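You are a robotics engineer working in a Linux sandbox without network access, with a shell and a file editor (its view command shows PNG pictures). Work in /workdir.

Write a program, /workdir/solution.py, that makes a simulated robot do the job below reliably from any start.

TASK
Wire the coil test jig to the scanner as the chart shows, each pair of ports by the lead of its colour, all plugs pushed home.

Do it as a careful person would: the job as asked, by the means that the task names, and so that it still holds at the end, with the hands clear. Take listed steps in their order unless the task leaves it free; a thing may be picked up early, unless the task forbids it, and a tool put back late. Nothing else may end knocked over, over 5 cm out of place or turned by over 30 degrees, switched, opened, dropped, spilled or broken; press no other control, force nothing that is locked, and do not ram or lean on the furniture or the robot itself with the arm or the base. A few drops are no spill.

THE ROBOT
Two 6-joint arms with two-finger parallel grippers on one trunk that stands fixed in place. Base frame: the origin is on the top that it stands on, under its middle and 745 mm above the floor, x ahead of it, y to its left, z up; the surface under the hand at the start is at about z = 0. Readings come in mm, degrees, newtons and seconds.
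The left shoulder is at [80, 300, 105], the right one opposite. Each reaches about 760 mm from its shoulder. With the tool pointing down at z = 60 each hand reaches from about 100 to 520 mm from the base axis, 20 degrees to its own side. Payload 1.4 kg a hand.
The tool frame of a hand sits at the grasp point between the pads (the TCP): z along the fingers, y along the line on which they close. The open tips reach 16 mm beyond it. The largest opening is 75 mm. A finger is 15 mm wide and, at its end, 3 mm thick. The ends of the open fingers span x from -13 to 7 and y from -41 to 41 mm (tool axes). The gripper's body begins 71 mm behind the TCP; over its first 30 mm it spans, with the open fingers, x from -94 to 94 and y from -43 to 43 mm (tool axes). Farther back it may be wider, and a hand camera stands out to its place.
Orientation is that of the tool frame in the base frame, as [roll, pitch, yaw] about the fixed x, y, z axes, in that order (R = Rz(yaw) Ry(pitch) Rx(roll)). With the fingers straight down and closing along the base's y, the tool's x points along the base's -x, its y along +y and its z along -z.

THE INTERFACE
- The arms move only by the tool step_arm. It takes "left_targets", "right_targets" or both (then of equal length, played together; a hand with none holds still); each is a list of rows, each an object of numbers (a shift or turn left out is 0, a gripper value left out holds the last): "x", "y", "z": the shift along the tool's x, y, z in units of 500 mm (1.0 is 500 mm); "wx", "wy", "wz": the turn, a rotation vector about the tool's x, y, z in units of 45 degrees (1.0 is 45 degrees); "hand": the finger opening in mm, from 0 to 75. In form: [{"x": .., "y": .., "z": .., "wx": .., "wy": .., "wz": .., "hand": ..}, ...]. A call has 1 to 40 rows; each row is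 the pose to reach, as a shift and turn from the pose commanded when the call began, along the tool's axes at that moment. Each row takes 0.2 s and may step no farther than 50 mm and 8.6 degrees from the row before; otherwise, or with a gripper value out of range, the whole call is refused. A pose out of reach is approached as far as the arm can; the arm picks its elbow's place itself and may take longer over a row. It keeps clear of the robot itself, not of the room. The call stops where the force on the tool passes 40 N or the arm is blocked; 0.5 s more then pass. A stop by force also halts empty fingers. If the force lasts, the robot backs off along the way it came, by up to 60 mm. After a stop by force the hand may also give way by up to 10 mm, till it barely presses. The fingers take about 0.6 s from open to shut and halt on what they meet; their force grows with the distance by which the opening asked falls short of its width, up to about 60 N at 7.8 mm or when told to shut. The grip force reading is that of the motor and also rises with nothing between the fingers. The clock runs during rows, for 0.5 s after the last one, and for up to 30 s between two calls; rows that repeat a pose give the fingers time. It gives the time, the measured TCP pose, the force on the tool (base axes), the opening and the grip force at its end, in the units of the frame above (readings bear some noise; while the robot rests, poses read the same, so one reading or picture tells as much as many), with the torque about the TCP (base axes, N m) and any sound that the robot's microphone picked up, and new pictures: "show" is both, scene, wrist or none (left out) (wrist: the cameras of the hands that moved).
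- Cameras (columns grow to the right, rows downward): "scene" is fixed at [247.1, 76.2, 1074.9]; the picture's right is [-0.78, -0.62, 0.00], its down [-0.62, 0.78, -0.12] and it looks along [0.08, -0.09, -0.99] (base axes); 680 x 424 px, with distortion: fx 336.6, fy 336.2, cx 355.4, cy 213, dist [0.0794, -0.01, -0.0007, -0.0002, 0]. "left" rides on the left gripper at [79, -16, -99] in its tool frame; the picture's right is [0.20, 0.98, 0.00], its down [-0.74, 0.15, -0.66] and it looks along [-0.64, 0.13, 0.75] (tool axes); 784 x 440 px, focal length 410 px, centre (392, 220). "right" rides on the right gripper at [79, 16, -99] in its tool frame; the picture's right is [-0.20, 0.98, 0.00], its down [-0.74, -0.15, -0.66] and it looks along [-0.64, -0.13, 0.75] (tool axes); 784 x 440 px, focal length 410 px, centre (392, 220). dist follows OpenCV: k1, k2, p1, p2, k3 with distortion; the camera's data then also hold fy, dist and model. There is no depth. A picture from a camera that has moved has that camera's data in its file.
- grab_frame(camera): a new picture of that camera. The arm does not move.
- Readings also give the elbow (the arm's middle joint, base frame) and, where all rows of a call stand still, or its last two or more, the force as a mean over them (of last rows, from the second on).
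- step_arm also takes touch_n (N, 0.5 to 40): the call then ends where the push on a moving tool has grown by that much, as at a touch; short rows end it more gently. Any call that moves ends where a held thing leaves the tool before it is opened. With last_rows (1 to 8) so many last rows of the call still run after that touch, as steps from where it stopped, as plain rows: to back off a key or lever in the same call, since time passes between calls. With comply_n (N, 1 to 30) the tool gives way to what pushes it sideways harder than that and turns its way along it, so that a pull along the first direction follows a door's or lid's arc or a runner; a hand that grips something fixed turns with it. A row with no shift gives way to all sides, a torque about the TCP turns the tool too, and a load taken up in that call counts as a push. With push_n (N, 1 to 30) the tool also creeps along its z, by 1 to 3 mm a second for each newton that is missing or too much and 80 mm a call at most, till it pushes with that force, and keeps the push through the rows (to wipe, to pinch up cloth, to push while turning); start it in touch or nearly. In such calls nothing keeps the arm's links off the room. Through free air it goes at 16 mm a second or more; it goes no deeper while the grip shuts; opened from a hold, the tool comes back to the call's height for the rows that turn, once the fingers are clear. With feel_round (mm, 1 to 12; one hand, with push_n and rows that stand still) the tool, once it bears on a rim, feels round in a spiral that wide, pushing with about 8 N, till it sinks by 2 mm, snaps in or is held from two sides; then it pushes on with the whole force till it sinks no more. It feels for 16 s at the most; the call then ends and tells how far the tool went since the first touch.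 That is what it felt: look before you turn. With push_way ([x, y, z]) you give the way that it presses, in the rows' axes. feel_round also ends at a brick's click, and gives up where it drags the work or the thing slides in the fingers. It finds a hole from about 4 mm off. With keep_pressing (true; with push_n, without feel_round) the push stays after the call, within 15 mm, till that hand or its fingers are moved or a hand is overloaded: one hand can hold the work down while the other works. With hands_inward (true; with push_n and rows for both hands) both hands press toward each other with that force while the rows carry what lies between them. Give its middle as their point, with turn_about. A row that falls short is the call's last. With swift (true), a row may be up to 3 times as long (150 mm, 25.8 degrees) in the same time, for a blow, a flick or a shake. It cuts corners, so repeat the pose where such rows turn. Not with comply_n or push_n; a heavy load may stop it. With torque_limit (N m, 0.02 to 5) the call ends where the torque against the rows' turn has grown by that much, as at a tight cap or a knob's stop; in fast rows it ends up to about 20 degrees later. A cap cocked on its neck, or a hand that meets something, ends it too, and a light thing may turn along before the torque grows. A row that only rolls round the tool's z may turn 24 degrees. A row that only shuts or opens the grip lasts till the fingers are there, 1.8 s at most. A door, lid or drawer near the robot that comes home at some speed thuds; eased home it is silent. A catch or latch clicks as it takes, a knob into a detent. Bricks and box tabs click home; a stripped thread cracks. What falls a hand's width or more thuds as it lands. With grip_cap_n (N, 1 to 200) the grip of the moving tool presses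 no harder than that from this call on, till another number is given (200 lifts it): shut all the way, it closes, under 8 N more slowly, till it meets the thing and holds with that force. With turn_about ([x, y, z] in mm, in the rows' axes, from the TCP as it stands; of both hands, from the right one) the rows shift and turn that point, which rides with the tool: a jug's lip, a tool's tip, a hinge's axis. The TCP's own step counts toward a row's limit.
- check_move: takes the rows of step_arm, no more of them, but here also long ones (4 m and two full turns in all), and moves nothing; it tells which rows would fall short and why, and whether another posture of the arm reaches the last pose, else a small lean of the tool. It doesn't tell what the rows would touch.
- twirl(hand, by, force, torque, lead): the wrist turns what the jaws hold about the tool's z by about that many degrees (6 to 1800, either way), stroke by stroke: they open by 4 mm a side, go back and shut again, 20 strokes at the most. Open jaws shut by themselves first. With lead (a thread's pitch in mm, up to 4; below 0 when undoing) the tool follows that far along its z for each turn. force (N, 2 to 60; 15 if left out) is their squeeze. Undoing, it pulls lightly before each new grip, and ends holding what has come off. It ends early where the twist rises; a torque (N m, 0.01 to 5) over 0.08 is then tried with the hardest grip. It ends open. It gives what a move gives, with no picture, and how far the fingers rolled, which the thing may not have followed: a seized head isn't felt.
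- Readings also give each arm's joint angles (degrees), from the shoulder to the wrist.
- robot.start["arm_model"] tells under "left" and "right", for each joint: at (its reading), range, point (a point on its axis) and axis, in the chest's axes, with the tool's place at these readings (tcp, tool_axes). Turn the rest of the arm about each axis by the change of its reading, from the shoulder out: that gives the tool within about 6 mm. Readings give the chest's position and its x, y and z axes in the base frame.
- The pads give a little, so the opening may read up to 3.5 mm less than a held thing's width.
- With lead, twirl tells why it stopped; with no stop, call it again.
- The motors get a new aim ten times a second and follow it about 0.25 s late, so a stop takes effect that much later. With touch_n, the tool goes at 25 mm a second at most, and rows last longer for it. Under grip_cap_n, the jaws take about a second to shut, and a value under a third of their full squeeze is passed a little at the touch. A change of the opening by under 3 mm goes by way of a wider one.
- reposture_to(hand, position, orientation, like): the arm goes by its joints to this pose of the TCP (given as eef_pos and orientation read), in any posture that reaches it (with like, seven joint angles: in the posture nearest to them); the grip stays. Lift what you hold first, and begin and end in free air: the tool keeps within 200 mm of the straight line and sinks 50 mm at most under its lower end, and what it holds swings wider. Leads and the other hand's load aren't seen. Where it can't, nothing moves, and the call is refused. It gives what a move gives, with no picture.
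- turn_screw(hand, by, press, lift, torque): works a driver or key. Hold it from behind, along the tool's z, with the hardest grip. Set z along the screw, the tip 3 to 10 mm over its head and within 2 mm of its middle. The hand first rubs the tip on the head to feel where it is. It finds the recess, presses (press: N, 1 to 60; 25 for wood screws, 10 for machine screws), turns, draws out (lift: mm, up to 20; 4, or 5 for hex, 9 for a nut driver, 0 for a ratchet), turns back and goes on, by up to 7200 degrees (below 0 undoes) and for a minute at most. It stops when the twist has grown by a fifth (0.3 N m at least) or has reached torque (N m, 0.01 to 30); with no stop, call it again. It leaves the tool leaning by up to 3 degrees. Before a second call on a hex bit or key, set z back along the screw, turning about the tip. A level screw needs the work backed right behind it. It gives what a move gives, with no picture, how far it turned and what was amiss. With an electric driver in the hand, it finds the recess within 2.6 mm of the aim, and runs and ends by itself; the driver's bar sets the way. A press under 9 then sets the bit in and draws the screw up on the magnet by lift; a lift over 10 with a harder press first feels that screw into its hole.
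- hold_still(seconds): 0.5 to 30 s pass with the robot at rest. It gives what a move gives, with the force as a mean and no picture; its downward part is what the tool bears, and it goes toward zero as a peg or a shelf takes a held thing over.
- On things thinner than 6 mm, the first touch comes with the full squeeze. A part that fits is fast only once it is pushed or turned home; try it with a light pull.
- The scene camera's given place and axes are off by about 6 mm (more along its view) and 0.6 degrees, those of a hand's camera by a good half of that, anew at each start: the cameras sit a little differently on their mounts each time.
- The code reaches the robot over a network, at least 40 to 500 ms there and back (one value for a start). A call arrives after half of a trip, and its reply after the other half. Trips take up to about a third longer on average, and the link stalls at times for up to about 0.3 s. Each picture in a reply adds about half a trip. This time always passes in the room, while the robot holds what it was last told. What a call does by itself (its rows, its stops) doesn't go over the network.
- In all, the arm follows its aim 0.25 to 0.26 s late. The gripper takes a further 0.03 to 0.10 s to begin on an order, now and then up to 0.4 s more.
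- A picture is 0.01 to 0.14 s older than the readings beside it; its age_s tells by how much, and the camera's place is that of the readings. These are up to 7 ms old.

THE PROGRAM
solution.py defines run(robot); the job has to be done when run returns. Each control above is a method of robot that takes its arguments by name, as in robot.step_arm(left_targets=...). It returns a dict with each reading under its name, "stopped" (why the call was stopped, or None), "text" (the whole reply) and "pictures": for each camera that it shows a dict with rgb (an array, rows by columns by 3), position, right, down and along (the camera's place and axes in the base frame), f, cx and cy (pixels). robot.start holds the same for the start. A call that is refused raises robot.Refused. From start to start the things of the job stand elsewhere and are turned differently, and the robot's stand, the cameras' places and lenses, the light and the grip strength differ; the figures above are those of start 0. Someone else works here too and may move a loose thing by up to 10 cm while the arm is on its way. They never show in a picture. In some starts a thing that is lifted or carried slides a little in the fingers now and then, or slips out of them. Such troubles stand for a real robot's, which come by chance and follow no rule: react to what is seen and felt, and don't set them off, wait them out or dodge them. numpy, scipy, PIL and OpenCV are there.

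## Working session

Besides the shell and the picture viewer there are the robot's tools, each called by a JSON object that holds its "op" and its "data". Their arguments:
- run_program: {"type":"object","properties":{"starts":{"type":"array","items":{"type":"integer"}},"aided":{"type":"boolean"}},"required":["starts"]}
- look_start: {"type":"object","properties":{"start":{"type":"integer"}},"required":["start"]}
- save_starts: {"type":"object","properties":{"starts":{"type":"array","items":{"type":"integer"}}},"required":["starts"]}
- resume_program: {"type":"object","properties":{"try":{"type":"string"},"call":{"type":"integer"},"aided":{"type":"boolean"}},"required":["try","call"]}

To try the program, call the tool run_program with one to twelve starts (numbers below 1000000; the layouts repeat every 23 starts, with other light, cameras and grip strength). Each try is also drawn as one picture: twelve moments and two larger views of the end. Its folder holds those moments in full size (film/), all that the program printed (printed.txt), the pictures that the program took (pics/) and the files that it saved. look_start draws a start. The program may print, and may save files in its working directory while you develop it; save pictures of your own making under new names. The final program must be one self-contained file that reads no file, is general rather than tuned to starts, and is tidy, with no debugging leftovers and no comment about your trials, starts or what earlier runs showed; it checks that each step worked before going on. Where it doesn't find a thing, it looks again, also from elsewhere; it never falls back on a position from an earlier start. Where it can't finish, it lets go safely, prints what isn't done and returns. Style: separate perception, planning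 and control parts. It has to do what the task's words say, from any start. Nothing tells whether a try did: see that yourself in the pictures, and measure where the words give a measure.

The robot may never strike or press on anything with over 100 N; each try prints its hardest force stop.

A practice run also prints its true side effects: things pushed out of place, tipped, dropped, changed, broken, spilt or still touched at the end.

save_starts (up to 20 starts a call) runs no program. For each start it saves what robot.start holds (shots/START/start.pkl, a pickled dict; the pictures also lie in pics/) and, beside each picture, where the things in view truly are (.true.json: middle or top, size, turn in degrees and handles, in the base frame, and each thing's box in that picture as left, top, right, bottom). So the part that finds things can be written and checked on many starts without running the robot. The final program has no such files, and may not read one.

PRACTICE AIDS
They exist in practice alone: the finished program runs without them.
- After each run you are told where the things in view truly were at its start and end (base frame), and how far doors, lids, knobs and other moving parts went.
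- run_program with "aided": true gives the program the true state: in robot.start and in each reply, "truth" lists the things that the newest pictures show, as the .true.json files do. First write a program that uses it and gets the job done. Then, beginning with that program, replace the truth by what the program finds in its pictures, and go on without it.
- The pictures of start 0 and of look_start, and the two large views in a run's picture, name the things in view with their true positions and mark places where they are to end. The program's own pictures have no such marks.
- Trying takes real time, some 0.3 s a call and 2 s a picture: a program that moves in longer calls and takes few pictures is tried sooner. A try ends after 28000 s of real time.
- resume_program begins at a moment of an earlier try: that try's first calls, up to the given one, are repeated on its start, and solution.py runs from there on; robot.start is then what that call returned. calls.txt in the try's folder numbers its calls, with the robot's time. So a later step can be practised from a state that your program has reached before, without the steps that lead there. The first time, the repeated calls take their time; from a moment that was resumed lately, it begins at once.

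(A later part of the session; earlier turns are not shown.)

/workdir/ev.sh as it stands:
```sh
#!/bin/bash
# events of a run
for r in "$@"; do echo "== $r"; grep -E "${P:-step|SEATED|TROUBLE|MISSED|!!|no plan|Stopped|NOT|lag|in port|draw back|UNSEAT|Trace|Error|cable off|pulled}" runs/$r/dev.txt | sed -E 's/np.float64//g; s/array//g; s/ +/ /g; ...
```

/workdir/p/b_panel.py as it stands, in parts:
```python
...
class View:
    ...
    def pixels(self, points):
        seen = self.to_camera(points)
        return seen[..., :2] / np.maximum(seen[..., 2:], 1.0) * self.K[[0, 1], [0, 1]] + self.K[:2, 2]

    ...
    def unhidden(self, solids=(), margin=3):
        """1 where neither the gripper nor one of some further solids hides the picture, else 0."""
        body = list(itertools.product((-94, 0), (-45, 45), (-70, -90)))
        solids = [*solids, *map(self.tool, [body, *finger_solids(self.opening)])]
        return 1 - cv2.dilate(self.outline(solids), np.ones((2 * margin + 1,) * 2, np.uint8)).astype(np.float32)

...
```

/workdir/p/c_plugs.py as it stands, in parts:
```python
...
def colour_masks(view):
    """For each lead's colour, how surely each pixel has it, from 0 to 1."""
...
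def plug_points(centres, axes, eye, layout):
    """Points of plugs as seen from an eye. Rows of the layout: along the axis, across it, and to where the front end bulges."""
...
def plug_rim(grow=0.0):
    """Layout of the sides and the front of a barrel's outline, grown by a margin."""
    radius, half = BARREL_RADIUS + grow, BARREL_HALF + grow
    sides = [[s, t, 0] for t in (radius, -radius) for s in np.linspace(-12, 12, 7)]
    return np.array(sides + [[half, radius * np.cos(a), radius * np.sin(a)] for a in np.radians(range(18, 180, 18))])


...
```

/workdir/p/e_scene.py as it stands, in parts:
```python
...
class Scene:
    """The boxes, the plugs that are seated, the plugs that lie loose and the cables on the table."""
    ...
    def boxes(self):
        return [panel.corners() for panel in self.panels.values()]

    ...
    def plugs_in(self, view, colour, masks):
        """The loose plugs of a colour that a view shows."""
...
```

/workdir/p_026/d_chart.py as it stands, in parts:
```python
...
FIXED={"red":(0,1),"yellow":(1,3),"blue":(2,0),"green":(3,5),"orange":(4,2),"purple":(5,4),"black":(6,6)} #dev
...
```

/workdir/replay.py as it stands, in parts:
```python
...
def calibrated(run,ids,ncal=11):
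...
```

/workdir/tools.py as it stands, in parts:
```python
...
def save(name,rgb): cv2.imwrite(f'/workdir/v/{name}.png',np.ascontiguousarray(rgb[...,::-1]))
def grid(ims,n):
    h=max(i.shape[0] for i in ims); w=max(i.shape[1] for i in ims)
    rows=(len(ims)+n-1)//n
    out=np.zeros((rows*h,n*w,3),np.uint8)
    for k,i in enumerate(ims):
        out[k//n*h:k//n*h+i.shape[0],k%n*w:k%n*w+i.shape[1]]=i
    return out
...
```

{"op": "run_program", "data": {"starts": [24,35,23,42]}}

```text
start 24: the program ran to its end; ended at 1261 s after 628 calls; force stops 0; side effects: none; picture: runs/027_start24/film.png
truly, at the start (base frame, mm): coil scanner middle [497.0, -210.0, 58.0], turned -90.0 degrees; red lead middle [303.0, -221.0, 4.0]; red plug middle [260.0, -84.0, 6.0], turned 3.0 degrees; red plug middle [289.0, -83.0, 6.0], turned 4.0 degrees; yellow lead middle [368.0, -338.0, 3.0]; yellow plug middle [379.0, -213.0, 6.0], turned 32.0 degrees; yellow plug middle [406.0, -204.0, 6.0], turned -164.0 degrees; blue lead middle [114.0, 68.0, 2.0]; blue plug middle [190.0, -53.0, 6.0], turned -80.0 degrees; blue plug middle [165.0, -66.0, 6.0], turned 22.0 degrees; green lead middle [396.0, 114.0, 2.0]; green plug middle [391.0, -31.0, 6.0], turned 167.0 degrees; green plug middle [364.0, -22.0, 6.0], turned -18.0 degrees; orange lead middle [281.0, 166.0, 3.0]; orange plug middle [275.0, 23.0, 6.0], turned -7.0 degrees; orange plug middle [246.0, 26.0, 6.0], turned -10.0 degrees
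truly, at the end (base frame, mm): coil scanner middle [498.0, -210.0, 58.0], turned -90.0 degrees; red lead middle [319.0, 26.0, 18.0]; red plug middle [425.0, 177.0, 42.0], turned 76.0 degrees; red plug middle [435.0, -142.0, 42.0], turned -93.0 degrees; yellow lead middle [327.0, -26.0, 24.0]; yellow plug middle [424.0, 143.0, 42.0], turned 90.0 degrees; yellow plug middle [435.0, -210.0, 42.0], turned 90.0 degrees; blue lead middle [302.0, -9.0, 24.0]; blue plug middle [435.0, -108.0, 42.0], turned -90.0 degrees; blue plug middle [424.0, 109.0, 42.0], turned -90.0 degrees; green lead middle [326.0, -101.0, 23.0]; green plug middle [435.0, -278.0, 42.0], turned 95.0 degrees; green plug middle [424.0, 75.0, 42.0], turned 86.0 degrees; orange lead middle [302.0, -73.0, 15.0]; orange plug middle [423.0, 41.0, 42.0], turned 90.0 degrees; orange plug middle [435.0, -176.0, 42.0], turned 89.0 degrees
troubles 0 seated 14 at 1260.8

start 35: the program ran to its end; ended at 1526 s after 693 calls; force stops 0; side effects: none; picture: runs/027_start35/film.png
truly, at the start (base frame, mm): coil scanner middle [497.0, -10.0, 58.0], turned -90.0 degrees; red lead middle [318.0, -20.0, 6.0]; red plug middle [341.0, 119.0, 6.0], turned -8.0 degrees; red plug middle [369.0, 114.0, 6.0], turned -9.0 degrees; yellow lead middle [270.0, -180.0, 4.0]; yellow plug middle [343.0, -56.0, 6.0], turned 148.0 degrees; yellow plug middle [365.0, -72.0, 6.0], turned 147.0 degrees; blue lead middle [168.0, 299.0, 2.0]; blue plug middle [242.0, 176.0, 6.0], turned -82.0 degrees; blue plug middle [216.0, 164.0, 6.0], turned 21.0 degrees; green lead middle [378.0, 383.0, 2.0]; green plug middle [392.0, 240.0, 6.0], turned -173.0 degrees; green plug middle [364.0, 240.0, 6.0],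 turned -3.0 degrees; orange lead middle [267.0, 397.0, 2.0]; orange plug middle [278.0, 254.0, 6.0], turned -164.0 degrees; orange plug middle [249.0, 255.0, 6.0], turned -5.0 degrees
truly, at the end (base frame, mm): coil scanner middle [498.0, -10.0, 58.0], turned -90.0 degrees; red lead middle [311.0, 215.0, 20.0]; red plug middle [404.0, 378.0, 42.0], turned 92.0 degrees; red plug middle [435.0, 58.0, 42.0], turned -93.0 degrees; yellow lead middle [324.0, 163.0, 21.0]; yellow plug middle [405.0, 344.0, 42.0], turned 90.0 degrees; yellow plug middle [435.0, -10.0, 42.0], turned -90.0 degrees; blue lead middle [290.0, 202.0, 22.0]; blue plug middle [435.0, 92.0, 42.0], turned -90.0 degrees; blue plug middle [405.0, 310.0, 42.0], turned -89.0 degrees; green lead middle [319.0, 98.0, 20.0]; green plug middle [435.0, -78.0, 42.0], turned -90.0 degrees; green plug middle [407.0, 276.0, 42.0], turned -88.0 degrees; orange lead middle [297.0, 119.0, 22.0]; orange plug middle [435.0, 24.0, 42.0], turned 91.0 degrees; orange plug middle [408.0, 242.0, 42.0], turned 89.0 degrees
troubles 1 seated 14 at 1526.1

start 23: the program ran to its end; ended at 1443 s after 678 calls; force stops 0; side effects: none; picture: runs/027_start23/film.png
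truly, at the start (base frame, mm): coil scanner middle [497.0, -210.0, 58.0], turned -90.0 degrees; red lead middle [299.0, -227.0, 2.0]; red plug middle [309.0, -82.0, 6.0], turned 156.0 degrees; red plug middle [336.0, -91.0, 6.0], turned -12.0 degrees; yellow lead middle [354.0, -313.0, 4.0]; yellow plug middle [357.0, -171.0, 6.0], turned -174.0 degrees; yellow plug middle [384.0, -173.0, 6.0], turned -15.0 degrees; blue lead middle [217.0, 216.0, 2.0]; blue plug middle [204.0, 73.0, 6.0], turned -7.0 degrees; blue plug middle [176.0, 79.0, 6.0], turned -12.0 degrees; green lead middle [397.0, 124.0, 2.0]; green plug middle [402.0, -20.0, 6.0], turned -176.0 degrees; green plug middle [374.0, -18.0, 6.0], turned -7.0 degrees; orange lead middle [247.0, 220.0, 4.0]; orange plug middle [274.0, 74.0, 6.0], turned -174.0 degrees; orange plug middle [233.0, 80.0, 6.0], turned -172.0 degrees
truly, at the end (base frame, mm): coil scanner middle [498.0, -210.0, 58.0], turned -90.0 degrees; red lead middle [315.0, 11.0, 26.0]; red plug middle [435.0, -142.0, 42.0], turned 90.0 degrees; red plug middle [420.0, 172.0, 42.0], turned 89.0 degrees; yellow lead middle [324.0, -30.0, 23.0]; yellow plug middle [420.0, 138.0, 42.0], turned 89.0 degrees; yellow plug middle [435.0, -210.0, 42.0], turned 90.0 degrees; blue lead middle [299.0, -5.0, 26.0]; blue plug middle [435.0, -108.0, 42.0], turned 80.0 degrees; blue plug middle [420.0, 104.0, 42.0], turned 90.0 degrees; green lead middle [321.0, -103.0, 21.0]; green plug middle [421.0, 70.0, 42.0], turned 90.0 degrees; green plug middle [435.0, -278.0, 42.0], turned 90.0 degrees; orange lead middle [307.0, -80.0, 19.0]; orange plug middle [434.0, -176.0, 42.0], turned 92.0 degrees; orange plug middle [421.0, 36.0, 42.0], turned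 89.0 degrees
troubles 4 seated 14 at 1443.0

start 42: the program ran to its end; ended at 1282 s after 627 calls; force stops 0; side effects: none; picture: runs/027_start42/film.png
truly, at the start (base frame, mm): coil scanner middle [497.0, -110.0, 58.0], turned -90.0 degrees; red lead middle [370.0, -347.0, 2.0]; red plug middle [387.0, -205.0, 6.0], turned 164.0 degrees; red plug middle [414.0, -211.0, 6.0], turned -7.0 degrees; yellow lead middle [361.0, -246.0, 2.0]; yellow plug middle [370.0, -118.0, 6.0], turned 33.0 degrees; yellow plug middle [396.0, -109.0, 6.0], turned -162.0 degrees; blue lead middle [336.0, 126.0, 2.0]; blue plug middle [262.0, 3.0, 6.0], turned -100.0 degrees; blue plug middle [240.0, 19.0, 6.0], turned -39.0 degrees; green lead middle [352.0, 197.0, 4.0]; green plug middle [384.0, 72.0, 6.0], turned -139.0 degrees; green plug middle [361.0, 55.0, 6.0], turned 36.0 degrees; orange lead middle [235.0, 275.0, 2.0]; orange plug middle [247.0, 132.0, 6.0], turned -166.0 degrees; orange plug middle [219.0, 133.0, 6.0], turned -4.0 degrees
truly, at the end (base frame, mm): coil scanner middle [498.0, -110.0, 58.0], turned -90.0 degrees; red lead middle [317.0, 109.0, 18.0]; red plug middle [435.0, -42.0, 42.0], turned -85.0 degrees; red plug middle [421.0, 268.0, 42.0], turned -89.0 degrees; yellow lead middle [326.0, 68.0, 23.0]; yellow plug middle [435.0, -110.0, 42.0], turned 87.0 degrees; yellow plug middle [422.0, 234.0, 42.0], turned -85.0 degrees; blue lead middle [300.0, 98.0, 17.0]; blue plug middle [424.0, 200.0, 42.0], turned -89.0 degrees; blue plug middle [434.0, -8.0, 42.0], turned -89.0 degrees; green lead middle [323.0, -7.0, 27.0]; green plug middle [425.0, 166.0, 42.0], turned -87.0 degrees; green plug middle [435.0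, -178.0, 42.0], turned -90.0 degrees; orange lead middle [304.0, 17.0, 15.0]; orange plug middle [435.0, -76.0, 42.0], turned 91.0 degrees; orange plug middle [426.0, 132.0, 42.0], turned 85.0 degrees
troubles 2 seated 14 at 1281.9
```

```bash
cd /workdir; cp -r p p_027; P='step|TROUBLE|!!|no plan|Stopped|NOT|lag|in port|UNSEAT|Trace|Error|cable off|pulled|hidden' W=150 ./ev.sh 027_start24 027_start35 027_start23 027_start42
```

```text
== 027_start24
 63.9 #17 r yellow [370.5 -218.5 6.] 108.0 (([205., 80.]), 60) ('PARK', ([160., 200.])) crowd 0.00
 lag 9 [0.6 -0.5 -1.3] True 150.0
 lag 12 [1.5 -0.5 1.4] True 75.0
 lag 12 [0.8 0. 0.9] True 75.0
 125.6 #41 r red [252.2 -81.2 5.8] 86.3 (([175., 180.]), 75) ('PARK', ([260., 200.])) crowd 0.02
 lag 9 [-2.3 1.9 -2.9] True 150.0
 lag 11 [1.1 0.7 0.] True 75.0
 189.3 #65 l green [357.3 -23.9 5.5] -107.2 (([190., -180.]), -75) ('PARK', ([130., -200.])) crowd 0.05
 lag 10 [1.1 -1.7 0.2] False 150.0
 246.5 #88 r black [258.4 -168. 6.] 90.0 scanner crowd 0.00
 382.8 #160 l blue [155.5 -67.1 5.7] -63.5 (([145., -160.]), -90) ('PARK', ([260., 240.])) crowd 0.59
 lag 13 [1.6 1.7 -3.7] True 150.0
 446.0 #183 l TROUBLE not there orange [244.5 44.3 6.2]
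 462.0 #187 l purple [309.7 84.6 5.8] -86.3 jig crowd 0.05
 lag 9 [-0.3 0.2 -3.4] True 150.0
 582.2 #253 l orange [240.2 23.4 6.1] -98.2 jig crowd 0.56
 719.8 #327 r red [281.7 154.3 5.9] 63.7 scanner crowd 0.01
 833.8 #389 l blue [150.3 -164.7 5.9] -87.7 jig crowd 0.04
 lag 11 [-0.4 2.7 -3.9] True 150.0
 980.5 #467 l yellow [199.9 70.4 5.9] 32.5 jig crowd 0.03
 !! [('left hand out of reach, approached as far as the arm can', 'row 3 (row 3: joint 6 at its end (1 is at the shoulder); short by 5.0 mm and 2.0 de
 !! [('left hand out of reach, approached as far as the arm can', 'row 2 (row 2: joint 6 at its end (1 is at the shoulder); short by 5.0 mm and 1.0 de
 1126.9 #552 l green [176.1 -192.9 5.7] -64.1 jig crowd 0.01
== 027_start35
 66.4 #16 r blue [220.9 169.2 5.7] -65.1 (([300., 100.]), -50) crowd 0.22
 105.6 #30 l blue [303. 100.3 5.7] -48.0 (([160., -140.]), -90) ('PARK', ([260., -200.])) crowd 1.52
 lag 10 [-0.4 -0.7 1.3] True 75.0
 lag 11 [-0.9 -0.3 1.4] True 75.0
 168.8 #53 r yellow [366.1 -77.2 5.9] 54.0 (([160., 140.]), 105) ('PARK', ([300., -280.])) crowd 0.01
 lag 12 [-1. 0.3 -2.9] True 150.0
 237.2 #77 r red [343.7 115.1 5.6] 79.8 (([340., -240.]), -45) ('PARK', ([130., 120.])) crowd 0.01
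 lag 10 [-0.1 -1.2 -2.9] True 150.0
 305.1 #101 r TROUBLE not there black [242.5 53.2 6.1]
 315.3 #104 l no plan black [426.2 102.4 6.]
 320.1 #105 l purple [316.4 252. 5.8] -89.8 jig crowd 0.04
 458.0 #176 l TROUBLE not there black [249. 3.3 6.1]
 473.3 #180 r black [216.7 56. 6.4] 107.5 ('PULL', ([279., -90.]), ([35., -83.])) crowd 1.49
 480.5 #181 r cable off by -2.0
 492.2 #188 r pulled, opening 1.5
 509.7 #193 r black [246.2 -23.3 6.] 93.6 scanner crowd 0.05
 lag 12 [1. -1.3 -2.9] True 150.0
 660.2 #270 l green [372.1 240.2 5.5] -89.7 (([220., -60.]), -60) ('PARK', ([130., -160.])) crowd 0.02
 lag 9 [-1.2 -0.7 1.1] True 75.0
 722.1 #292 l orange [258.2 255.2 6.] -90.3 jig crowd 0.73
 897.5 #387 l green [227.2 -60.1 5.9] -73.7 jig crowd 0.08
 lag 10 [-0.1 0.8 -3.3] True 150.0
 1056.6 #467 l red [144.7 157.9 5.9] 106.9 scanner crowd 0.57
 lag 10 [0.9 -1.3 -2.3] True 150.0
 lag 10 [0.2 -2.9 -3.9] True 150.0
 1195.2 #533 r yellow [155.8 139.2 6.2] 98.8 scanner crowd 0.03
 lag 10 [0.8 -1. -2.8] True 150.0
 lag 12 [1. -1.7 -4.6] True 150.0
 1330.2 #601 l blue [213.3 -154. 6.1] -70.1 jig crowd 0.07
 1343.3 #607 l TROUBLE the plug slipped out of the fingers
 1366.3 #614 l blue [178.3 -123. 6.2] -106.3 jig crowd 0.12
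 lag 10 [-1.1 1.4 -3.3] True 150.0
== 027_start23
 58.4 #15 r red [313.6 -84.7 5.7] 81.8 (([310., 180.]), 15) ('PARK', ([130., -120.])) crowd 0.14
 121.1 #39 r yellow [361.5 -173.3 6.1] 92.5 (([310., 220.]), 30) ('PARK', ([130., -120.])) crowd 0.03
 lag 9 [-0.4 -1.4 -1.3] True 150.0
 199.2 #65 l green [378.1 -14.1 5.5] -92.2 (([340., 300.]), 45) ('PARK', ([300., 360.])) crowd 0.11
 262.7 #88 l purple [195.5 -55.9 6.4] -101.7 jig crowd 0.04
 lag 12 [1.6 0.8 -2.8] True 150.0
 382.4 #152 l orange [230.9 82.1 5.8] -85.2 jig crowd 0.03
 524.7 #224 l red [162.3 -230.4 5.9] -89.9 ('PULL', ([160., -161.]), ([36., 83.])) crowd 0.05
 528.0 #225 l cable off by 0.0
 536.9 #230 l TROUBLE the fingers did not close on the one thing alone
 561.8 #237 l red [160.6 -233.5 6.] -92.6 ('PULL', ([159., -134.]), ([37., 82.])) crowd 0.02
 564.3 #238 l cable off by 1.0
 573.0 #243 l TROUBLE the fingers did not close on the one thing alone
 594.5 #249 l green [346.1 393.9 5.4] 34.6 jig crowd 0.00
 723.3 #317 l yellow [275.6 252.2 6.] 20.6 jig crowd 0.00
 858.0 #391 l blue [179.4 80.4 5.8] -98.9 jig crowd 2.29
 1008.2 #474 l red [166.4 -183.2 6.] -92.1 jig crowd 0.00
 lag 10 [-0.9 1.4 -3.8] True 150.0
 1147.5 #549 l black [217.3 -277.9 6.1] 115.0 (([260., -300.]), -75) crowd 0.59
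 1155.4 #550 r TROUBLE the plug is not under the fingers
 1170.2 #555 l black [217.7 -277.1 6.2] 113.3 ('PULL', ([201., -368.]), ([-11., -59.])) crowd 0.56
 1178.2 #556 r cable off by -7.0
 1188.3 #562 r pulled, opening 1.1
 1205.1 #567 r TROUBLE not there black [220.9 -324.1 6.3]
 1211.1 #569 l black [207.6 -339.4 6.] -100.2 (([260., -300.]), -75) crowd 1.16
 1215.5 #570 r TROUBLE the plug is not under the fingers
 1239.2 #577 l black [201. -335.1 5.9] 77.7 (([200., 120.]), 75) crowd 0.56
 1294.8 #601 r black [201.3 114.8 6.1] 78.2 scanner crowd 0.00
 lag 13 [0.2 -0.7 -3.] True 150.0
== 027_start42
 57.7 #15 r yellow [363.6 -121.2 5.9] 107.9 (([175., 180.]), 75) ('PARK', ([160., -160.])) crowd 0.04
 lag 11 [-0.2 -0.3 -1.7] True 150.0
 !! [('right hand out of reach, approached as far as the arm can', "row 10 (row 10: the arm can't take that pose from this posture; short by 12.0 mm a
 91.3 #29 r TROUBLE a move fell short
 lag 10 [0. 2.1 0.8] True 75.0
 130.1 #47 l green [351. 55.6 5.6] -54.0 (([160., -40.]), -90) ('PARK', ([300., 360.])) crowd 0.01
 lag 14 [0.3 0.9 -4.1] True 150.0
 lag 10 [1.9 -0.6 1.6] True 75.0
 190.8 #71 l blue [232.8 19.1 6.] -125.7 (([190., -80.]), -75) ('PARK', ([130., -160.])) crowd 0.02
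 lag 10 [0.3 0.5 -0.7] True 150.0
 lag 13 [0. 1.8 -4.1] True 150.0
 lag 10 [-0.4 0. 0.2] True 75.0
 251.4 #94 l orange [211.7 133.7 5.9] -90.8 jig crowd 0.0
 lag 10 [0.3 1.1 0.] False 150.0
 386.1 #164 l purple [296.2 182.9 5.8] -94.6 jig crowd 0.01
 516.0 #236 r red [376.8 -211.4 5.7] 77.1 scanner crowd 0.02
 642.1 #300 l blue [150.9 -109.9 6.5] -81.7 jig crowd 0.00
 lag 9 [0.1 -0.2 -1.2] True 150.0
 lag 10 [0.8 0.2 -3.5] True 150.0
 773.2 #368 l green [278.6 298.3 5.4] 52.5 jig crowd 0.19
 lag 11 [0.1 0.9 -0.7] False 150.0
 934.7 #458 r black [208.4 -196.4 5.9] 93.9 scanner crowd 0.56
 1072.1 #527 l yellow [136.1 -235.1 6.5] -96.7 ('PULL', ([160., -173.]), ([44., 112.])) crowd 0.08
 1075.9 #528 l cable off by 3.0
 1084.7 #533 l TROUBLE the fingers did not close on the one thing alone
 1109.2 #540 l yellow [152.5 -240.7 6.4] -85.1 ('PULL', ([180., -161.]), ([30., 85.])) crowd 0.05
 1113.6 #541 l cable off by 8.0
 1125.0 #548 l pulled, opening 1.3
 1142.8 #554 l yellow [175.3 -148.8 6.7] -87.3 jig crowd 0.00
 lag 11 [0.4 -0.8 1.] True 150.0
 lag 17 [1. 1.6 -4.] True 150.0
```

View /workdir/runs/027_start35/film.png

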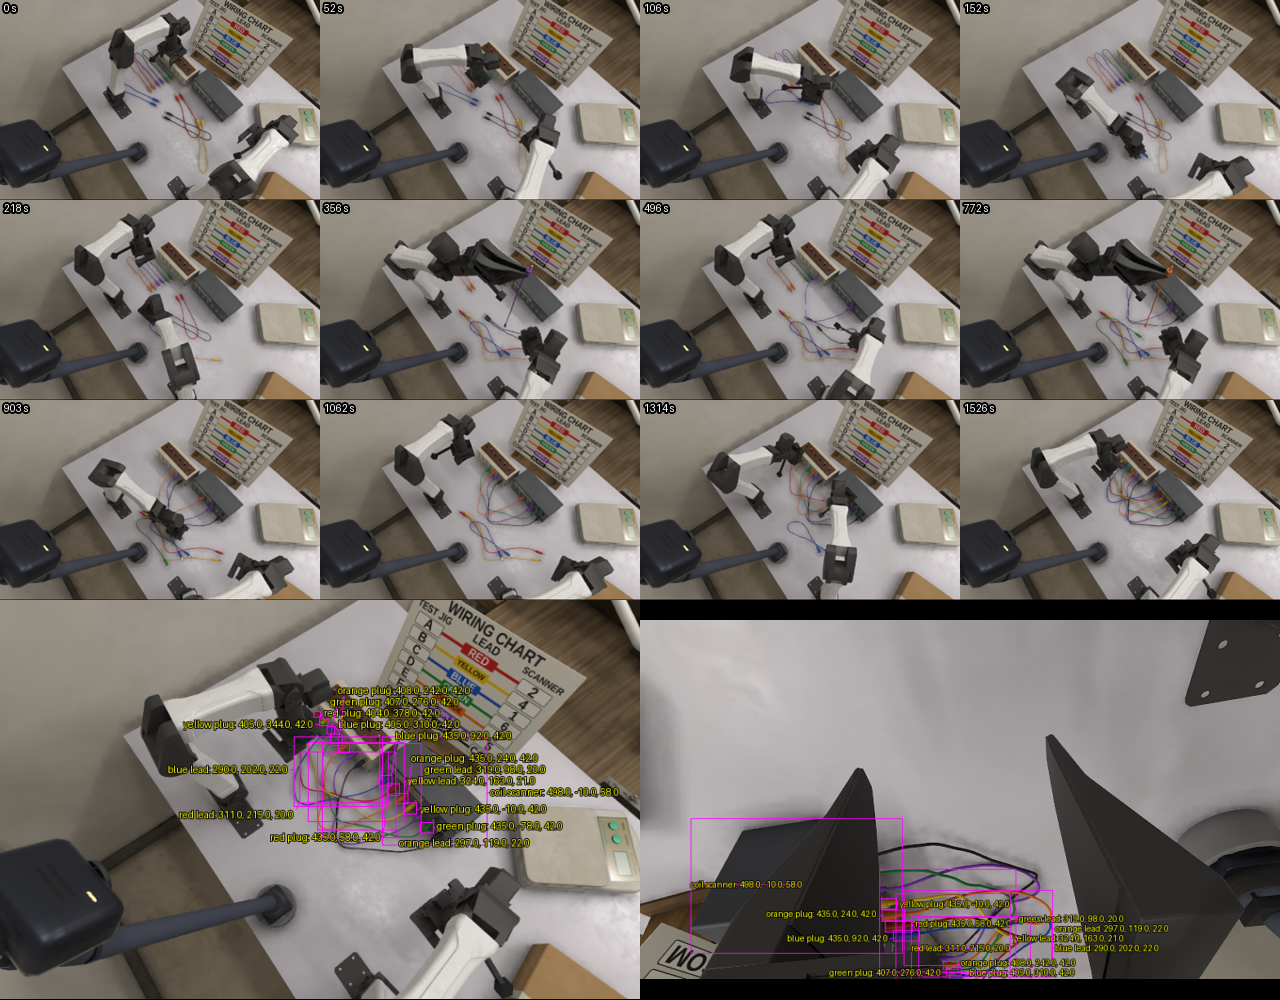

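```bash
cd /workdir; show(){ awk -v a=$2 -v b=$3 '{t=$1+0; if(t>0) T=t; if(T>=a&&T<=b) print}' runs/$1/dev.txt | sed -E 's/np.float64//g; s/ +/ /g' | cut -c1-${4:-230}; echo ---; }; show 027_start23 505 595 330; show 027_start23 1135 1300 200; show 027_start42 80 131 420;  show 027_start42 1055 1126 300; show 027_start35 1325 1367
```

```text
 507.9 #220 r SEATED orange scanner
The orange lead has snapped into the scanner.
 514.6 #222 l loose red(161,-220,-87;0.96)(192,240,77;0.91) yel(129,-117,-64;0.94)(276,253,17;0.87) gre(337,298,32;0.93)(344,395,38;0.70) blu(180,83,-98;0.88)(208,76,-97;0.87) bla(210,-278,83;0.55) missing []
 514.6 #222 l rank [] {'red': 0, 'yel': 1, 'gre': 1, 'blu': 5, 'bla': 0} [('red', 161, 0, 0.9), ('yel', 276, 0, 1.0), ('gre', 344, 0, 1.0), ('gre', 337, 0, 1.1), ('yel', 129, 0, 1.1), ('blu', 180, 0, 1.8)]
 524.7 #224 l inspect [([162.0, -230.0, 6.0], -90, 0.93)]
 524.7 #224 l step left red [ 162.3 -230.4 5.9] -89.9 None None None ('PULL', array([ 160., -161.]), array([36., 83.])) crowd 0.053672202 [ 3.7 -0. 14.1] 19.0
 528.0 #225 l cable off by 0.0
 533.6 #228 l gripped 0.0
 536.9 #230 l TROUBLE the fingers did not close on the one thing alone
The red lead: the fingers did not close on the one thing alone.
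 551.4 #235 l loose red(159,-222,-89;0.97)(192,239,76;0.90) yel(129,-118,-64;0.93)(275,253,19;0.86) gre(337,298,32;0.95)(344,394,38;0.72) blu(180,83,-97;0.88)(208,77,-97;0.87) bla(216,-277,121;0.51) missing []
 551.4 #235 l rank [] {'red': 0, 'yel': 1, 'gre': 1, 'blu': 6, 'bla': 0} [('red', 159, 0, 0.7), ('yel', 275, 0, 1.0), ('gre', 344, 0, 1.0), ('gre', 337, 0, 1.1), ('yel', 129, 0, 1.1), ('red', 192, 0, 1.2)]
 561.8 #237 l inspect [([161.0, -233.0, 6.0], -93, 0.93)]
 561.8 #237 l step left red [ 160.6 -233.5 6. ] -92.6 None None None ('PULL', array([ 159., -134.]), array([37., 82.])) crowd 0.025518058 [ 3.3 -0. 14.5] 19.0
 564.3 #238 l cable off by 1.0
 569.8 #241 l gripped 0.0
 573.0 #243 l TROUBLE the fingers did not close on the one thing alone
The red lead: the fingers did not close on the one thing alone.
 587.4 #248 l loose red(160,-222,-91;0.97)(192,239,76;0.89) yel(129,-118,-64;0.93)(275,253,17;0.87) gre(336,298,33;0.95)(344,398,37;0.70) blu(180,82,-97;0.88)(208,76,-97;0.87) bla(220,-285,-69;0.46) missing []
 587.4 #248 l rank [] {'red': 0, 'yel': 1, 'gre': 1, 'blu': 4, 'bla': 0} [('gre', 344, 0, 1.0), ('yel', 275, 0, 1.0), ('gre', 336, 0, 1.1), ('yel', 129, 0, 1.1), ('red', 160, 0, 1.5), ('red', 192, 0, 1.6)]
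 594.5 #249 l inspect [([346.0, 394.0, 5.0], 35, 0.92)]
 594.5 #249 l step left green [346.1 393.9 5.4] 34.6 jig None None None crowd 0.0006300803 [-13. 0. 9.4] 24.0
---
 1135.3 #543 r push 21.6 9.0 0 [19.2 -1. 0.2] F [-14.1 -1.1 0.1] lean [0.2 0.2 0.1] 10.7 
 1136.2 #544 r push 22.2 11.5 0 [22.8 -1. 0.6] F [-15.7 -1.6 -1.5] lean [ 0.4 -0.3 -0. ] 10.7 snap
 1140.7 #547 r SEATED red scanner
The red lead has snapped into the scanner.
 1147.5 #549 l loose bla(217,-277,115;0.54) missing []
 1147.5 #549 l rank [] {'bla': 0} [('bla', 217, 0, 1.9)]
 1147.5 #549 l step right black [ 217.3 -277.9 6.1] 115.0 None (array([ 260., -300.]), -75) None None crowd 0.59452444 [-2. -4.5 8.8] 20.0
 1155.4 #550 r TROUBLE the plug is not under the fingers
The black lead: the plug is not under the fingers.
 1170.2 #555 l loose bla(217,-277,113;0.55) missing []
 1170.2 #555 l rank [] {'bla': 0} [('bla', 217, 0, -1.3)]
 1170.2 #555 l step right black [ 217.7 -277.1 6.2] 113.3 None None None ('PULL', array([ 201., -368.]), array([-11., -59.])) crowd 0.568305 [ 2. 0. 13.] 19.0
 1178.2 #556 r cable off by -7.0
 1183.7 #559 r gripped 1.1
 1188.3 #562 r pulled, opening 1.1
 1200.8 #566 l loose bla(220,-324,87;0.50) missing []
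 1200.8 #566 l rank [] {'bla': 0} [('bla', 220, 0, 1.4)]
 1205.1 #567 r inspect []
 1205.1 #567 r TROUBLE not there black [ 220.9 -324.1 6.3]
 1211.1 #569 l loose bla(207,-339,-100;0.41) missing []
 1211.1 #569 l rank [] {'bla': 0} [('bla', 207, 0, 2.4)]
 1211.1 #569 l step right black [ 207.6 -339.4 6. ] -100.2 None (array([ 260., -300.]), -75) None None crowd 1.1692861 [ 3.3 8.9 13.5] 20.0
 1215.5 #570 r TROUBLE the plug is not under the fingers
The black lead: the plug is not under the fingers.
 1230.8 #575 l loose missing ['black']
 1233.8 #576 l loose missing ['black']
 1239.2 #577 l loose bla(201,-335,77;0.56) missing []
 1239.2 #577 l rank [] {'bla': 0} [('bla', 201, 0, 1.9)]
 1239.2 #577 l step right black [ 201. -335.1 5.9] 77.7 None (array([200., 120.]), 75) None None crowd 0.56666756 [-3.3 0.1 13.5] 20.0
 1246.6 #578 r track [ 2.9 1.4 -4.2] share 0.5 miss [-2.6 -0.1 28.5]
 1248.2 #579 r track [ 0.8 -1.5 -0.6] share 0.5 miss [-1.2 2.5 16.4]
 1249.8 #580 r track [0.2 1.7 1. ] share 0.7 miss [-0.8 -6.2 10.9]
 1251.3 #581 r track [-0.3 1.9 -0.6] share 0.6 miss [-0.7 -2.8 11.4]
 1253.5 #582 r track [0.1 0.3 0.1] share 0.6 miss [-0.7 -1.4 5.6]
 1255.3 #583 r track [ 1.2 0.2 -0.3] share 0.7 miss [-1.7 -1.6 6.1]
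 1256.9 #584 r gripped 10.9
 1286.6 #599 l loose bla(199,112,78;0.91)(238,-163,131;0.74) missing []
 1286.6 #599 l rank [] {'bla': 0} [('bla', 199, 0, -1.9), ('bla', 238, 0, 1.6)]
 1294.8 #601 r inspect [([201.0, 115.0, 6.0], 78, 0.84)]
 1294.8 #601 r step right black [201.3 114.8 6.1] 78.2 scanner None None None crowd 0.00015628713 [-13. 0. 9.4] 24.0
 1298.3 #602 r track [ 2.1 -0.7 -0.4] share 0.7 miss [-4.9 3.2 23.2]
 1299.9 #603 r track [0.5 1.2 0.3] share 0.7 miss [-0.3 0.5 11.2]
---
 91.3 #29 r TROUBLE a move fell short
The yellow lead: a move fell short.
 lag 10 [0. 2.1 0.8] True 75.0
 124.0 #46 l loose red(380,-209,76;0.92)(407,-215,73;0.92) ora(240,137,-91;0.90)(212,137,-91;0.90) yel(136,-222,-106;0.94)(400,-135,35;0.86) gre(375,76,-55;0.82)(353,59,-55;0.81) blu(236,17,-122;0.88)(259,7,-124;0.82) pur(297,186,-93;0.91)(326,183,-93;0.84) bla(223,-192,105;0.69)(208,-196,89;0.49) missing []
 124.0 #46 l rank ['gre', 'blu'] {'red': 0, 'ora': 0, 'yel': 0, 'gre': 1, 'blu': 4, 'pur': 0, 'bla': 0} [('ora', 212, 2, 0.4), ('ora', 240, 2, 0.5), ('pur', 297, 2, 0.6), ('pur', 326, 2, 0.7), ('gre', 353, 3, 1.2), ('gre', 375, 3, 1.3)]
 130.1 #47 l inspect [([351.0, 56.0, 6.0], -54, 0.95), ([374.0, 72.0, 5.0], -53, 0.95)]
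 130.1 #47 l step left green [351. 55.6 5.6] -54.0 None (array([160., -40.]), -90) ('PARK', array([300., 360.])) None crowd 0.012817087 [-13. 0. 9.4] 24.0
---
 1056.4 #523 l SEATED black jig
The black lead has snapped into the jig.
 1063.1 #525 l loose yel(138,-222,-93;0.95)(400,-135,34;0.77) missing []
 1063.1 #525 l rank [] {'yel': 5} [('yel', 138, 0, 2.5), ('yel', 400, 0, 4.0)]
 1072.1 #527 l inspect [([136.0, -235.0, 7.0], -97, 0.93)]
 1072.1 #527 l step left yellow [ 136.1 -235.1 6.5] -96.7 None None None ('PULL', array([ 160., -173.]), array([ 44., 112.])) crowd 0.08136847 [ 3.7 -0. 14.1] 19.0
 1075.9 #528 l cable off by 3.0
 1081.3 #531 l gripped 0.0
 1084.7 #533 l TROUBLE the fingers did not close on the one thing alone
The yellow lead: the fingers did not close on the one thing alone.
 1100.2 #538 l loose yel(151,-228,-83;0.95)(400,-135,34;0.77) missing []
 1100.2 #538 l rank [] {'yel': 5} [('yel', 151, 0, 2.4), ('yel', 400, 0, 3.4)]
 1109.2 #540 l inspect [([153.0, -241.0, 6.0], -85, 0.93)]
 1109.2 #540 l step left yellow [ 152.5 -240.7 6.4] -85.1 None None None ('PULL', array([ 180., -161.]), array([30., 85.])) crowd 0.059436865 [ 3.3 -0. 14.5] 19.0
 1113.6 #541 l cable off by 8.0
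 1119.1 #544 l gripped 1.3
 1125.0 #548 l pulled, opening 1.3
---
 1330.2 #601 l inspect [([213.0, -154.0, 6.0], -70, 0.94), ([182.0, -116.0, 6.0], -99, 0.63)]
 1330.2 #601 l step left blue [ 213.3 -154. 6.1] -70.1 jig None None None crowd 0.07231403 [-13. 0. 9.4] 24.0
 1333.9 #602 l track [ 2.1 -0.9 2.9] share 0.9 miss [-4.4 1.6 22.5]
 1335.7 #603 l track [ 1.4 -0.3 -0.1] share 0.9 miss [-0.8 0.2 14.1]
 1338.0 #604 l track [ 0.3 0.5 -0.2] share 0.8 miss [ 1.2 -0.1 3.6]
 1339.7 #605 l track [-0.3 -0.2 0.1] share 0.8 miss [1.5 0.5 3.4]
 1341.4 #606 l gripped 10.7
 1343.3 #607 l TROUBLE the plug slipped out of the fingers
The blue lead: the plug slipped out of the fingers.
 1357.8 #612 l loose blu(211,-155,-71;0.95)(176,-118,-105;0.91) missing []
 1357.8 #612 l rank [] {'blu': 0} [('blu', 176, 0, 0.7), ('blu', 211, 0, 1.3)]
 1366.3 #614 l inspect [([178.0, -123.0, 6.0], -106, 0.88)]
 1366.3 #614 l step left blue [ 178.3 -123. 6.2] -106.3 jig None None None crowd 0.120835066 [-13. 0. 9.4] 24.0
---
```

```bash
cd /workdir; for r in 24 35 23 42; do echo == $r; grep -c MISSED runs/027_start$r/dev.txt; grep -E "MISSED|SEATED" runs/027_start$r/dev.txt | awk '{ if ($4=="MISSED") {m=m ($NF=="True"?"P":"m")} else {printf "%s/%s:%s ", substr($5,1,3), substr($6,1,1), m; m=""} } END {print ""}'; grep -E "review|hidden|All leads|Not done" runs/027_start$r/dev.txt | cut -c1-140; grep -E " spread " runs/027_start$r/dev.txt | awk '{print $3,$5,$6,$7,$8,$9}' | tr '\n' ';'; echo; done; grep -ih "leant" runs/027_*/calls.txt | head
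```

```text
== 24
0
bla/s: bla/j: pur/j: pur/s: ora/j: ora/s: red/s: red/j: blu/j: blu/s: yel/j: yel/s: gre/j: gre/s: 
 1241.6 #622 l review jig filled {'black', 'orange', 'purple', 'blue', 'green'} empty set()
 1247.3 #624 l review jig filled {'black', 'red', 'purple', 'blue', 'yellow'} empty set()
 1254.3 #626 r review scanner filled {'black', 'red', 'purple', 'blue', 'green'} empty set()
 1256.6 #627 r review scanner filled {'orange', 'red', 'purple', 'blue', 'yellow'} empty set()
All leads are plugged in as the chart shows.
l True [ 0.3 -0.2 0.5];r True [ 0.3 -0. -0.6];l True [ 4.9 -5.2 -0.3];r True [ 0.5 -2.1 0.6];l True [ 1.8 -0.4 -0.3];r True [ 0.9 -2.3 1.2];l True [ 0.4 -0.6 0.;r True [ 1. -1.7 1.2];l True [-0.1 -1.5 1.7] ;r True [ 1.1 -0.3 0.9];l True [ 0.6 -0.6 0.5];r True [1. 0.7 0.7] ;l True [-0.1 -1.6 0.7] ;r True [ 0.8 -0.9 0.8];
== 35
6
pur/j: pur/s:m bla/s:m bla/j: ora/j:m ora/s:mm gre/j: gre/s:m red/s: red/j: yel/s: yel/j: blu/j: blu/s: 
 1509.2 #688 l review jig filled {'blue', 'black', 'purple', 'green', 'orange'} empty set()
 1511.5 #689 l review jig filled {'blue', 'black', 'yellow', 'purple', 'red'} empty set()
 1518.7 #691 r review scanner filled {'blue', 'purple', 'black', 'green'} empty set()
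 1521.1 #692 r review scanner filled {'blue', 'yellow', 'purple', 'red', 'orange'} empty set()
All leads are plugged in as the chart shows.
l True [ 0.1 -0. -0.2];r True [-0.4 1.1 0.4] ;l True [-1.5 1.8 1.6] ;r True [ 2.8 -0.2 3.3];l True [-2.2 2.4 1.1] ;r True [ 1.5 -0.4 4.8];l True [-1.8 1.8 1.5] ;r True [ 3.2 -0.1 2.9];l True [-2.2 0.8 0.2] ;r True [-0. 2.3 4.7] ;l True [-2.9 1.6 1.5] ;r True [2.7 1.5 2.7] ;l True [-0.4 -1.8 -0.7] ;r True [-1.3 2.9 0.3] ;
== 23
2
pur/j: pur/s: ora/j: ora/s: gre/j: gre/s: yel/j: yel/s:m blu/j: blu/s:m red/j: red/s: bla/s: bla/j: 
 1427.3 #673 l review jig filled {'black', 'green', 'orange', 'purple', 'blue'} empty set()
 1429.5 #674 l review jig filled {'yellow', 'black', 'red', 'purple', 'blue'} empty set()
 1436.4 #676 r review scanner filled {'black', 'green', 'red', 'purple', 'blue'} empty set()
 1438.7 #677 r review scanner filled {'yellow', 'red', 'orange', 'purple', 'blue'} empty set()
All leads are plugged in as the chart shows.
l True [0.5 0.1 0.1] ;r True [-0.9 0.8 -0.8] ;l True [-0.7 -1.6 -0.3] ;r True [ 1.6 -0.6 0.9];l True [-0.6 -1.8 0. ];r True [-0.4 -0.2 -0.7] ;l True [-0.7 -0.4 0.7] ;r True [ 2.5 -0.2 1.8];l True [-1.2 -1. 1.1] ;r True [1.2 0.7 1.1] ;l True [-0.9 -1.1 0.9] ;r True [1.1 1. 0.3] ;l True [0.9 0.4 0.3] ;r True [-0.6 0.4 -1.1] ;
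== 42
2
ora/j: ora/s: pur/j:m pur/s: red/s: red/j: blu/j: blu/s: gre/j:m gre/s: bla/s: bla/j: yel/j: yel/s: 
 1259.5 #620 l review jig filled {'blue', 'black', 'orange', 'purple', 'green'} empty set()
 1265.2 #622 l review jig filled {'blue', 'yellow', 'black', 'red', 'purple'} empty set()
 1272.2 #624 r review scanner filled set() empty set()
 1275.1 #625 r review scanner filled {'blue', 'yellow', 'red', 'orange', 'purple'} empty set()
 1277.2 #626 r review scanner filled {'blue', 'yellow', 'black', 'red', 'orange', 'green'} empty set()
All leads are plugged in as the chart shows.
l True [ 0.1 -0.5 1.;r True [-0.5 -0.1 -0.2] ;l True [ 0.8 -1. -0.5];r True [3.9 1.9 2.9] ;l True [ 1.6 0.9 -2.6];r True [4.9 6.7 5.8] ;l True [ 0.8 0.2 -0.1];r True [4.4 3.4 3.3] ;l True [ 0.9 0.2 -0.7];r True [4.1 2.9 2.7] ;l True [ 2. 1.8 -0.4];r True [6.3 2. 5.5] ;l True [-0.2 -0.7 -1. ];r True [-0.2 1.4 0.4] ;
```

```bash
cd /workdir; cat pv.py; grep -n '!!' runs/027_start42/dev.txt | cut -c1-900; sed -n '27,32p' runs/027_start42/calls.txt | cut -c1-200; grep -A1 -B3 '!!' runs/027_start42/dev.txt | cut -c1-200; ls runs/027_start23/pics | sed -n '1,6p'; python pv.py 0.8 3 0 027_start23:548,549,550,567,570,577 2>&1 | tail -3
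```

```text
"""pv.py k n crop RUN:ids ... : pictures of several runs on one sheet"""
from tools import *
k=float(sys.argv[1]); n=int(sys.argv[2]); c=eval(sys.argv[3]); ims=[]
for a in sys.argv[4:]:
    r,ids=a.split(':'); ids=eval('['+ids+']'); L=read(r,ids)
    for i in ids:
        for cam,p in (L[i][2].get('pictures') or {}).items():
            im=p['rgb'][::-1,::-1]
            if c: im=im[c[1]:c[3],c[0]:c[2]]
            im=cv2.resize(gam(np.ascontiguousarray(im),.75),None,fx=k,fy=k,interpolation=cv2.INTER_AREA if k<1 else cv2.INTER_CUBIC); cv2.putText(im,f'{r.split("start")[1]}:{i}{cam[0]}',(5,16),0,.55,(255,0,255),2); ims.append(im)
save('a',grid(ims,n))
14:   !! None [('right hand out of reach, approached as far as the arm can', "row 10 (row 10: the arm can't take that pose from this posture; short by 12.0 mm and 2.0 degrees)")]
27 87.8 s step_arm
28 90.5 s step_arm
29 91.3 s reposture_to
30 92.6 s hold_still
31 94.0 s step_arm
32 95.3 s step_arm
   68.3 #20 r   held [ 2.2 -0.6 -0.2] [-0.   0.3 -0.6] share 0.6 w 10.7
   lag 11 [-0.2 -0.3 -1.7] True 150.0
   78.8 #25 r hoisted [ 303.7 -217.1  625. ] [-0.3  0.   0. ]
   !! None [('right hand out of reach, approached as far as the arm can', "row 10 (row 10: the arm can't take that pose from this posture; short by 12.0 mm and 2.0 degrees)")]
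   91.3 #29 r TROUBLE a move fell short
000_left.json
000_left.png
000_right.json
000_right.png
000_scene.json
000_scene.png
```

View /workdir/v/a.png

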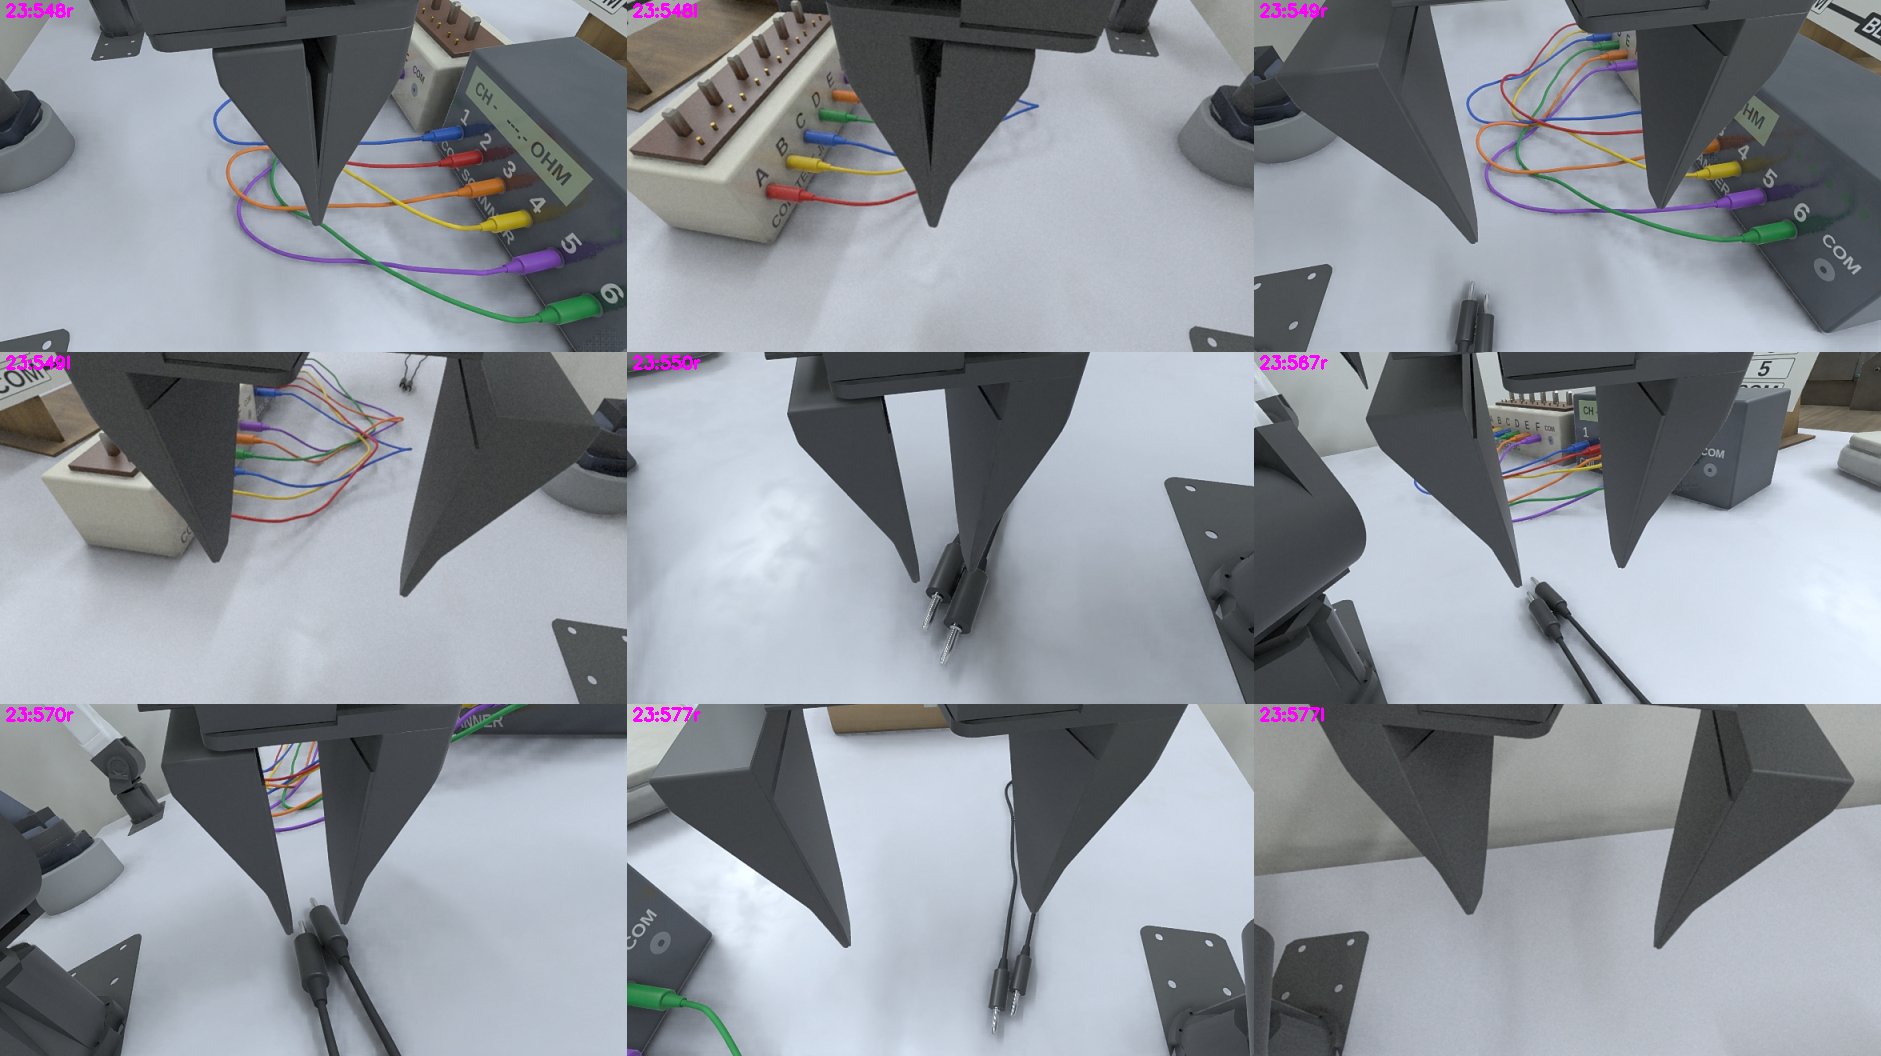

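```bash
cd /workdir; export OMP_NUM_THREADS=1; cat replay.py | head -50; cat > x13.py <<'E'
from evo import *
from i_job import *
import c_plugs
items=[('027_start23',[(549,'right'),(567,'right'),(577,'right'),(566,'right'),(569,'right'),(574,'right')]),('027_start35',[(101,'right'),(176,'left'),(180,'right')])]
ims=[]
for run,its in items:
    V,M,P,L=calibrated(run,[i for i,_ in its]); sc=Scene(); sc.panels=P; sc.wiring={c:{'jig':a,'scanner':b} for c,(a,b) in FIXED.items()}
    for k in its:
        v=V[k]; m=colour_masks(v); c_plugs.CLEAR_SIGHT=.3
        f=sc.plugs_in(v,'black',m); print(run,k,[(p.p[:2].round().tolist(),round(p.heading),round(float(s),2)) for p,s in f])
        c=v.pixels(f[0][0].p) if f else np.array([392,300]); c=np.clip(c,[90,70],[784-90,440-70])
        im=v.rgb.copy(); 
        a=cv2.resize(cv2.getRectSubPix(im,(180,140),tuple(map(float,c))),None,fx=1.75,fy=1.75); b=cv2.resize(cv2.getRectSubPix(np.uint8(255*np.dstack([m['black'],m['black']*v.unhidden(sc.boxes()),m['black']])),(180,140),tuple(map(float,c))),None,fx=1.75,fy=1.75)
        for p,s in f:
            o=(v.pixels(plug_points(p.p,p.R[:,0],v.camera.p,plug_rim())[0])-c+[90,70])*1.75
            for q in o: cv2.circle(b,tuple(np.int32(q).tolist()),1,(255,0,0) if s>.55 else (0,150,255),-1)
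        ims.append(np.hstack([a,b]))
save('a',grid(ims,3))
E
python x13.py
```

```text
"""calibrated views of a run"""
from t10 import *
from e_scene import *
import os,pickle
def calibrated(run,ids,ncal=11):
    f=f'/workdir/runs/{run}/cal.pkl'
    if not os.path.exists(f):
        V,M,L=views(run,range(1,ncal+1)); vs=[V[k] for k in sorted(V)]; P={}
        discover_panels(P,vs[4:]); calibrate(P,vs)
        for p in P.values(): p.first_sighting=None; p.face.lay=None
        pickle.dump(({h:M[h].errors for h in HANDS},P),open(f,'wb'))
    e,P=pickle.load(open(f,'rb'))
    V,M,L=views(run,ids)
    for h in HANDS: M[h].set_errors(e[h])
    for v in V.values(): v.place()
    return V,M,P,L
027_start23 (549, 'right') [([217.0, -277.0], 113, 0.62)]
027_start23 (567, 'right') [([208.0, -332.0], 102, 0.49)]
027_start23 (577, 'right') [([201.0, -335.0], 78, 0.61)]
027_start23 (566, 'right') [([444.0, 419.0], -179, 0.39)]
027_start23 (569, 'right') []
027_start23 (574, 'right') []
027_start35 (101, 'right') [([237.0, 58.0], 93, 0.55)]
027_start35 (176, 'left') [([249.0, 10.0], -53, 0.43), ([237.0, 33.0], -119, 0.38)]
027_start35 (180, 'right') [([232.0, 66.0], 107, 0.71), ([217.0, 56.0], 108, 0.69), ([237.0, 26.0], -47, 0.52)]
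```

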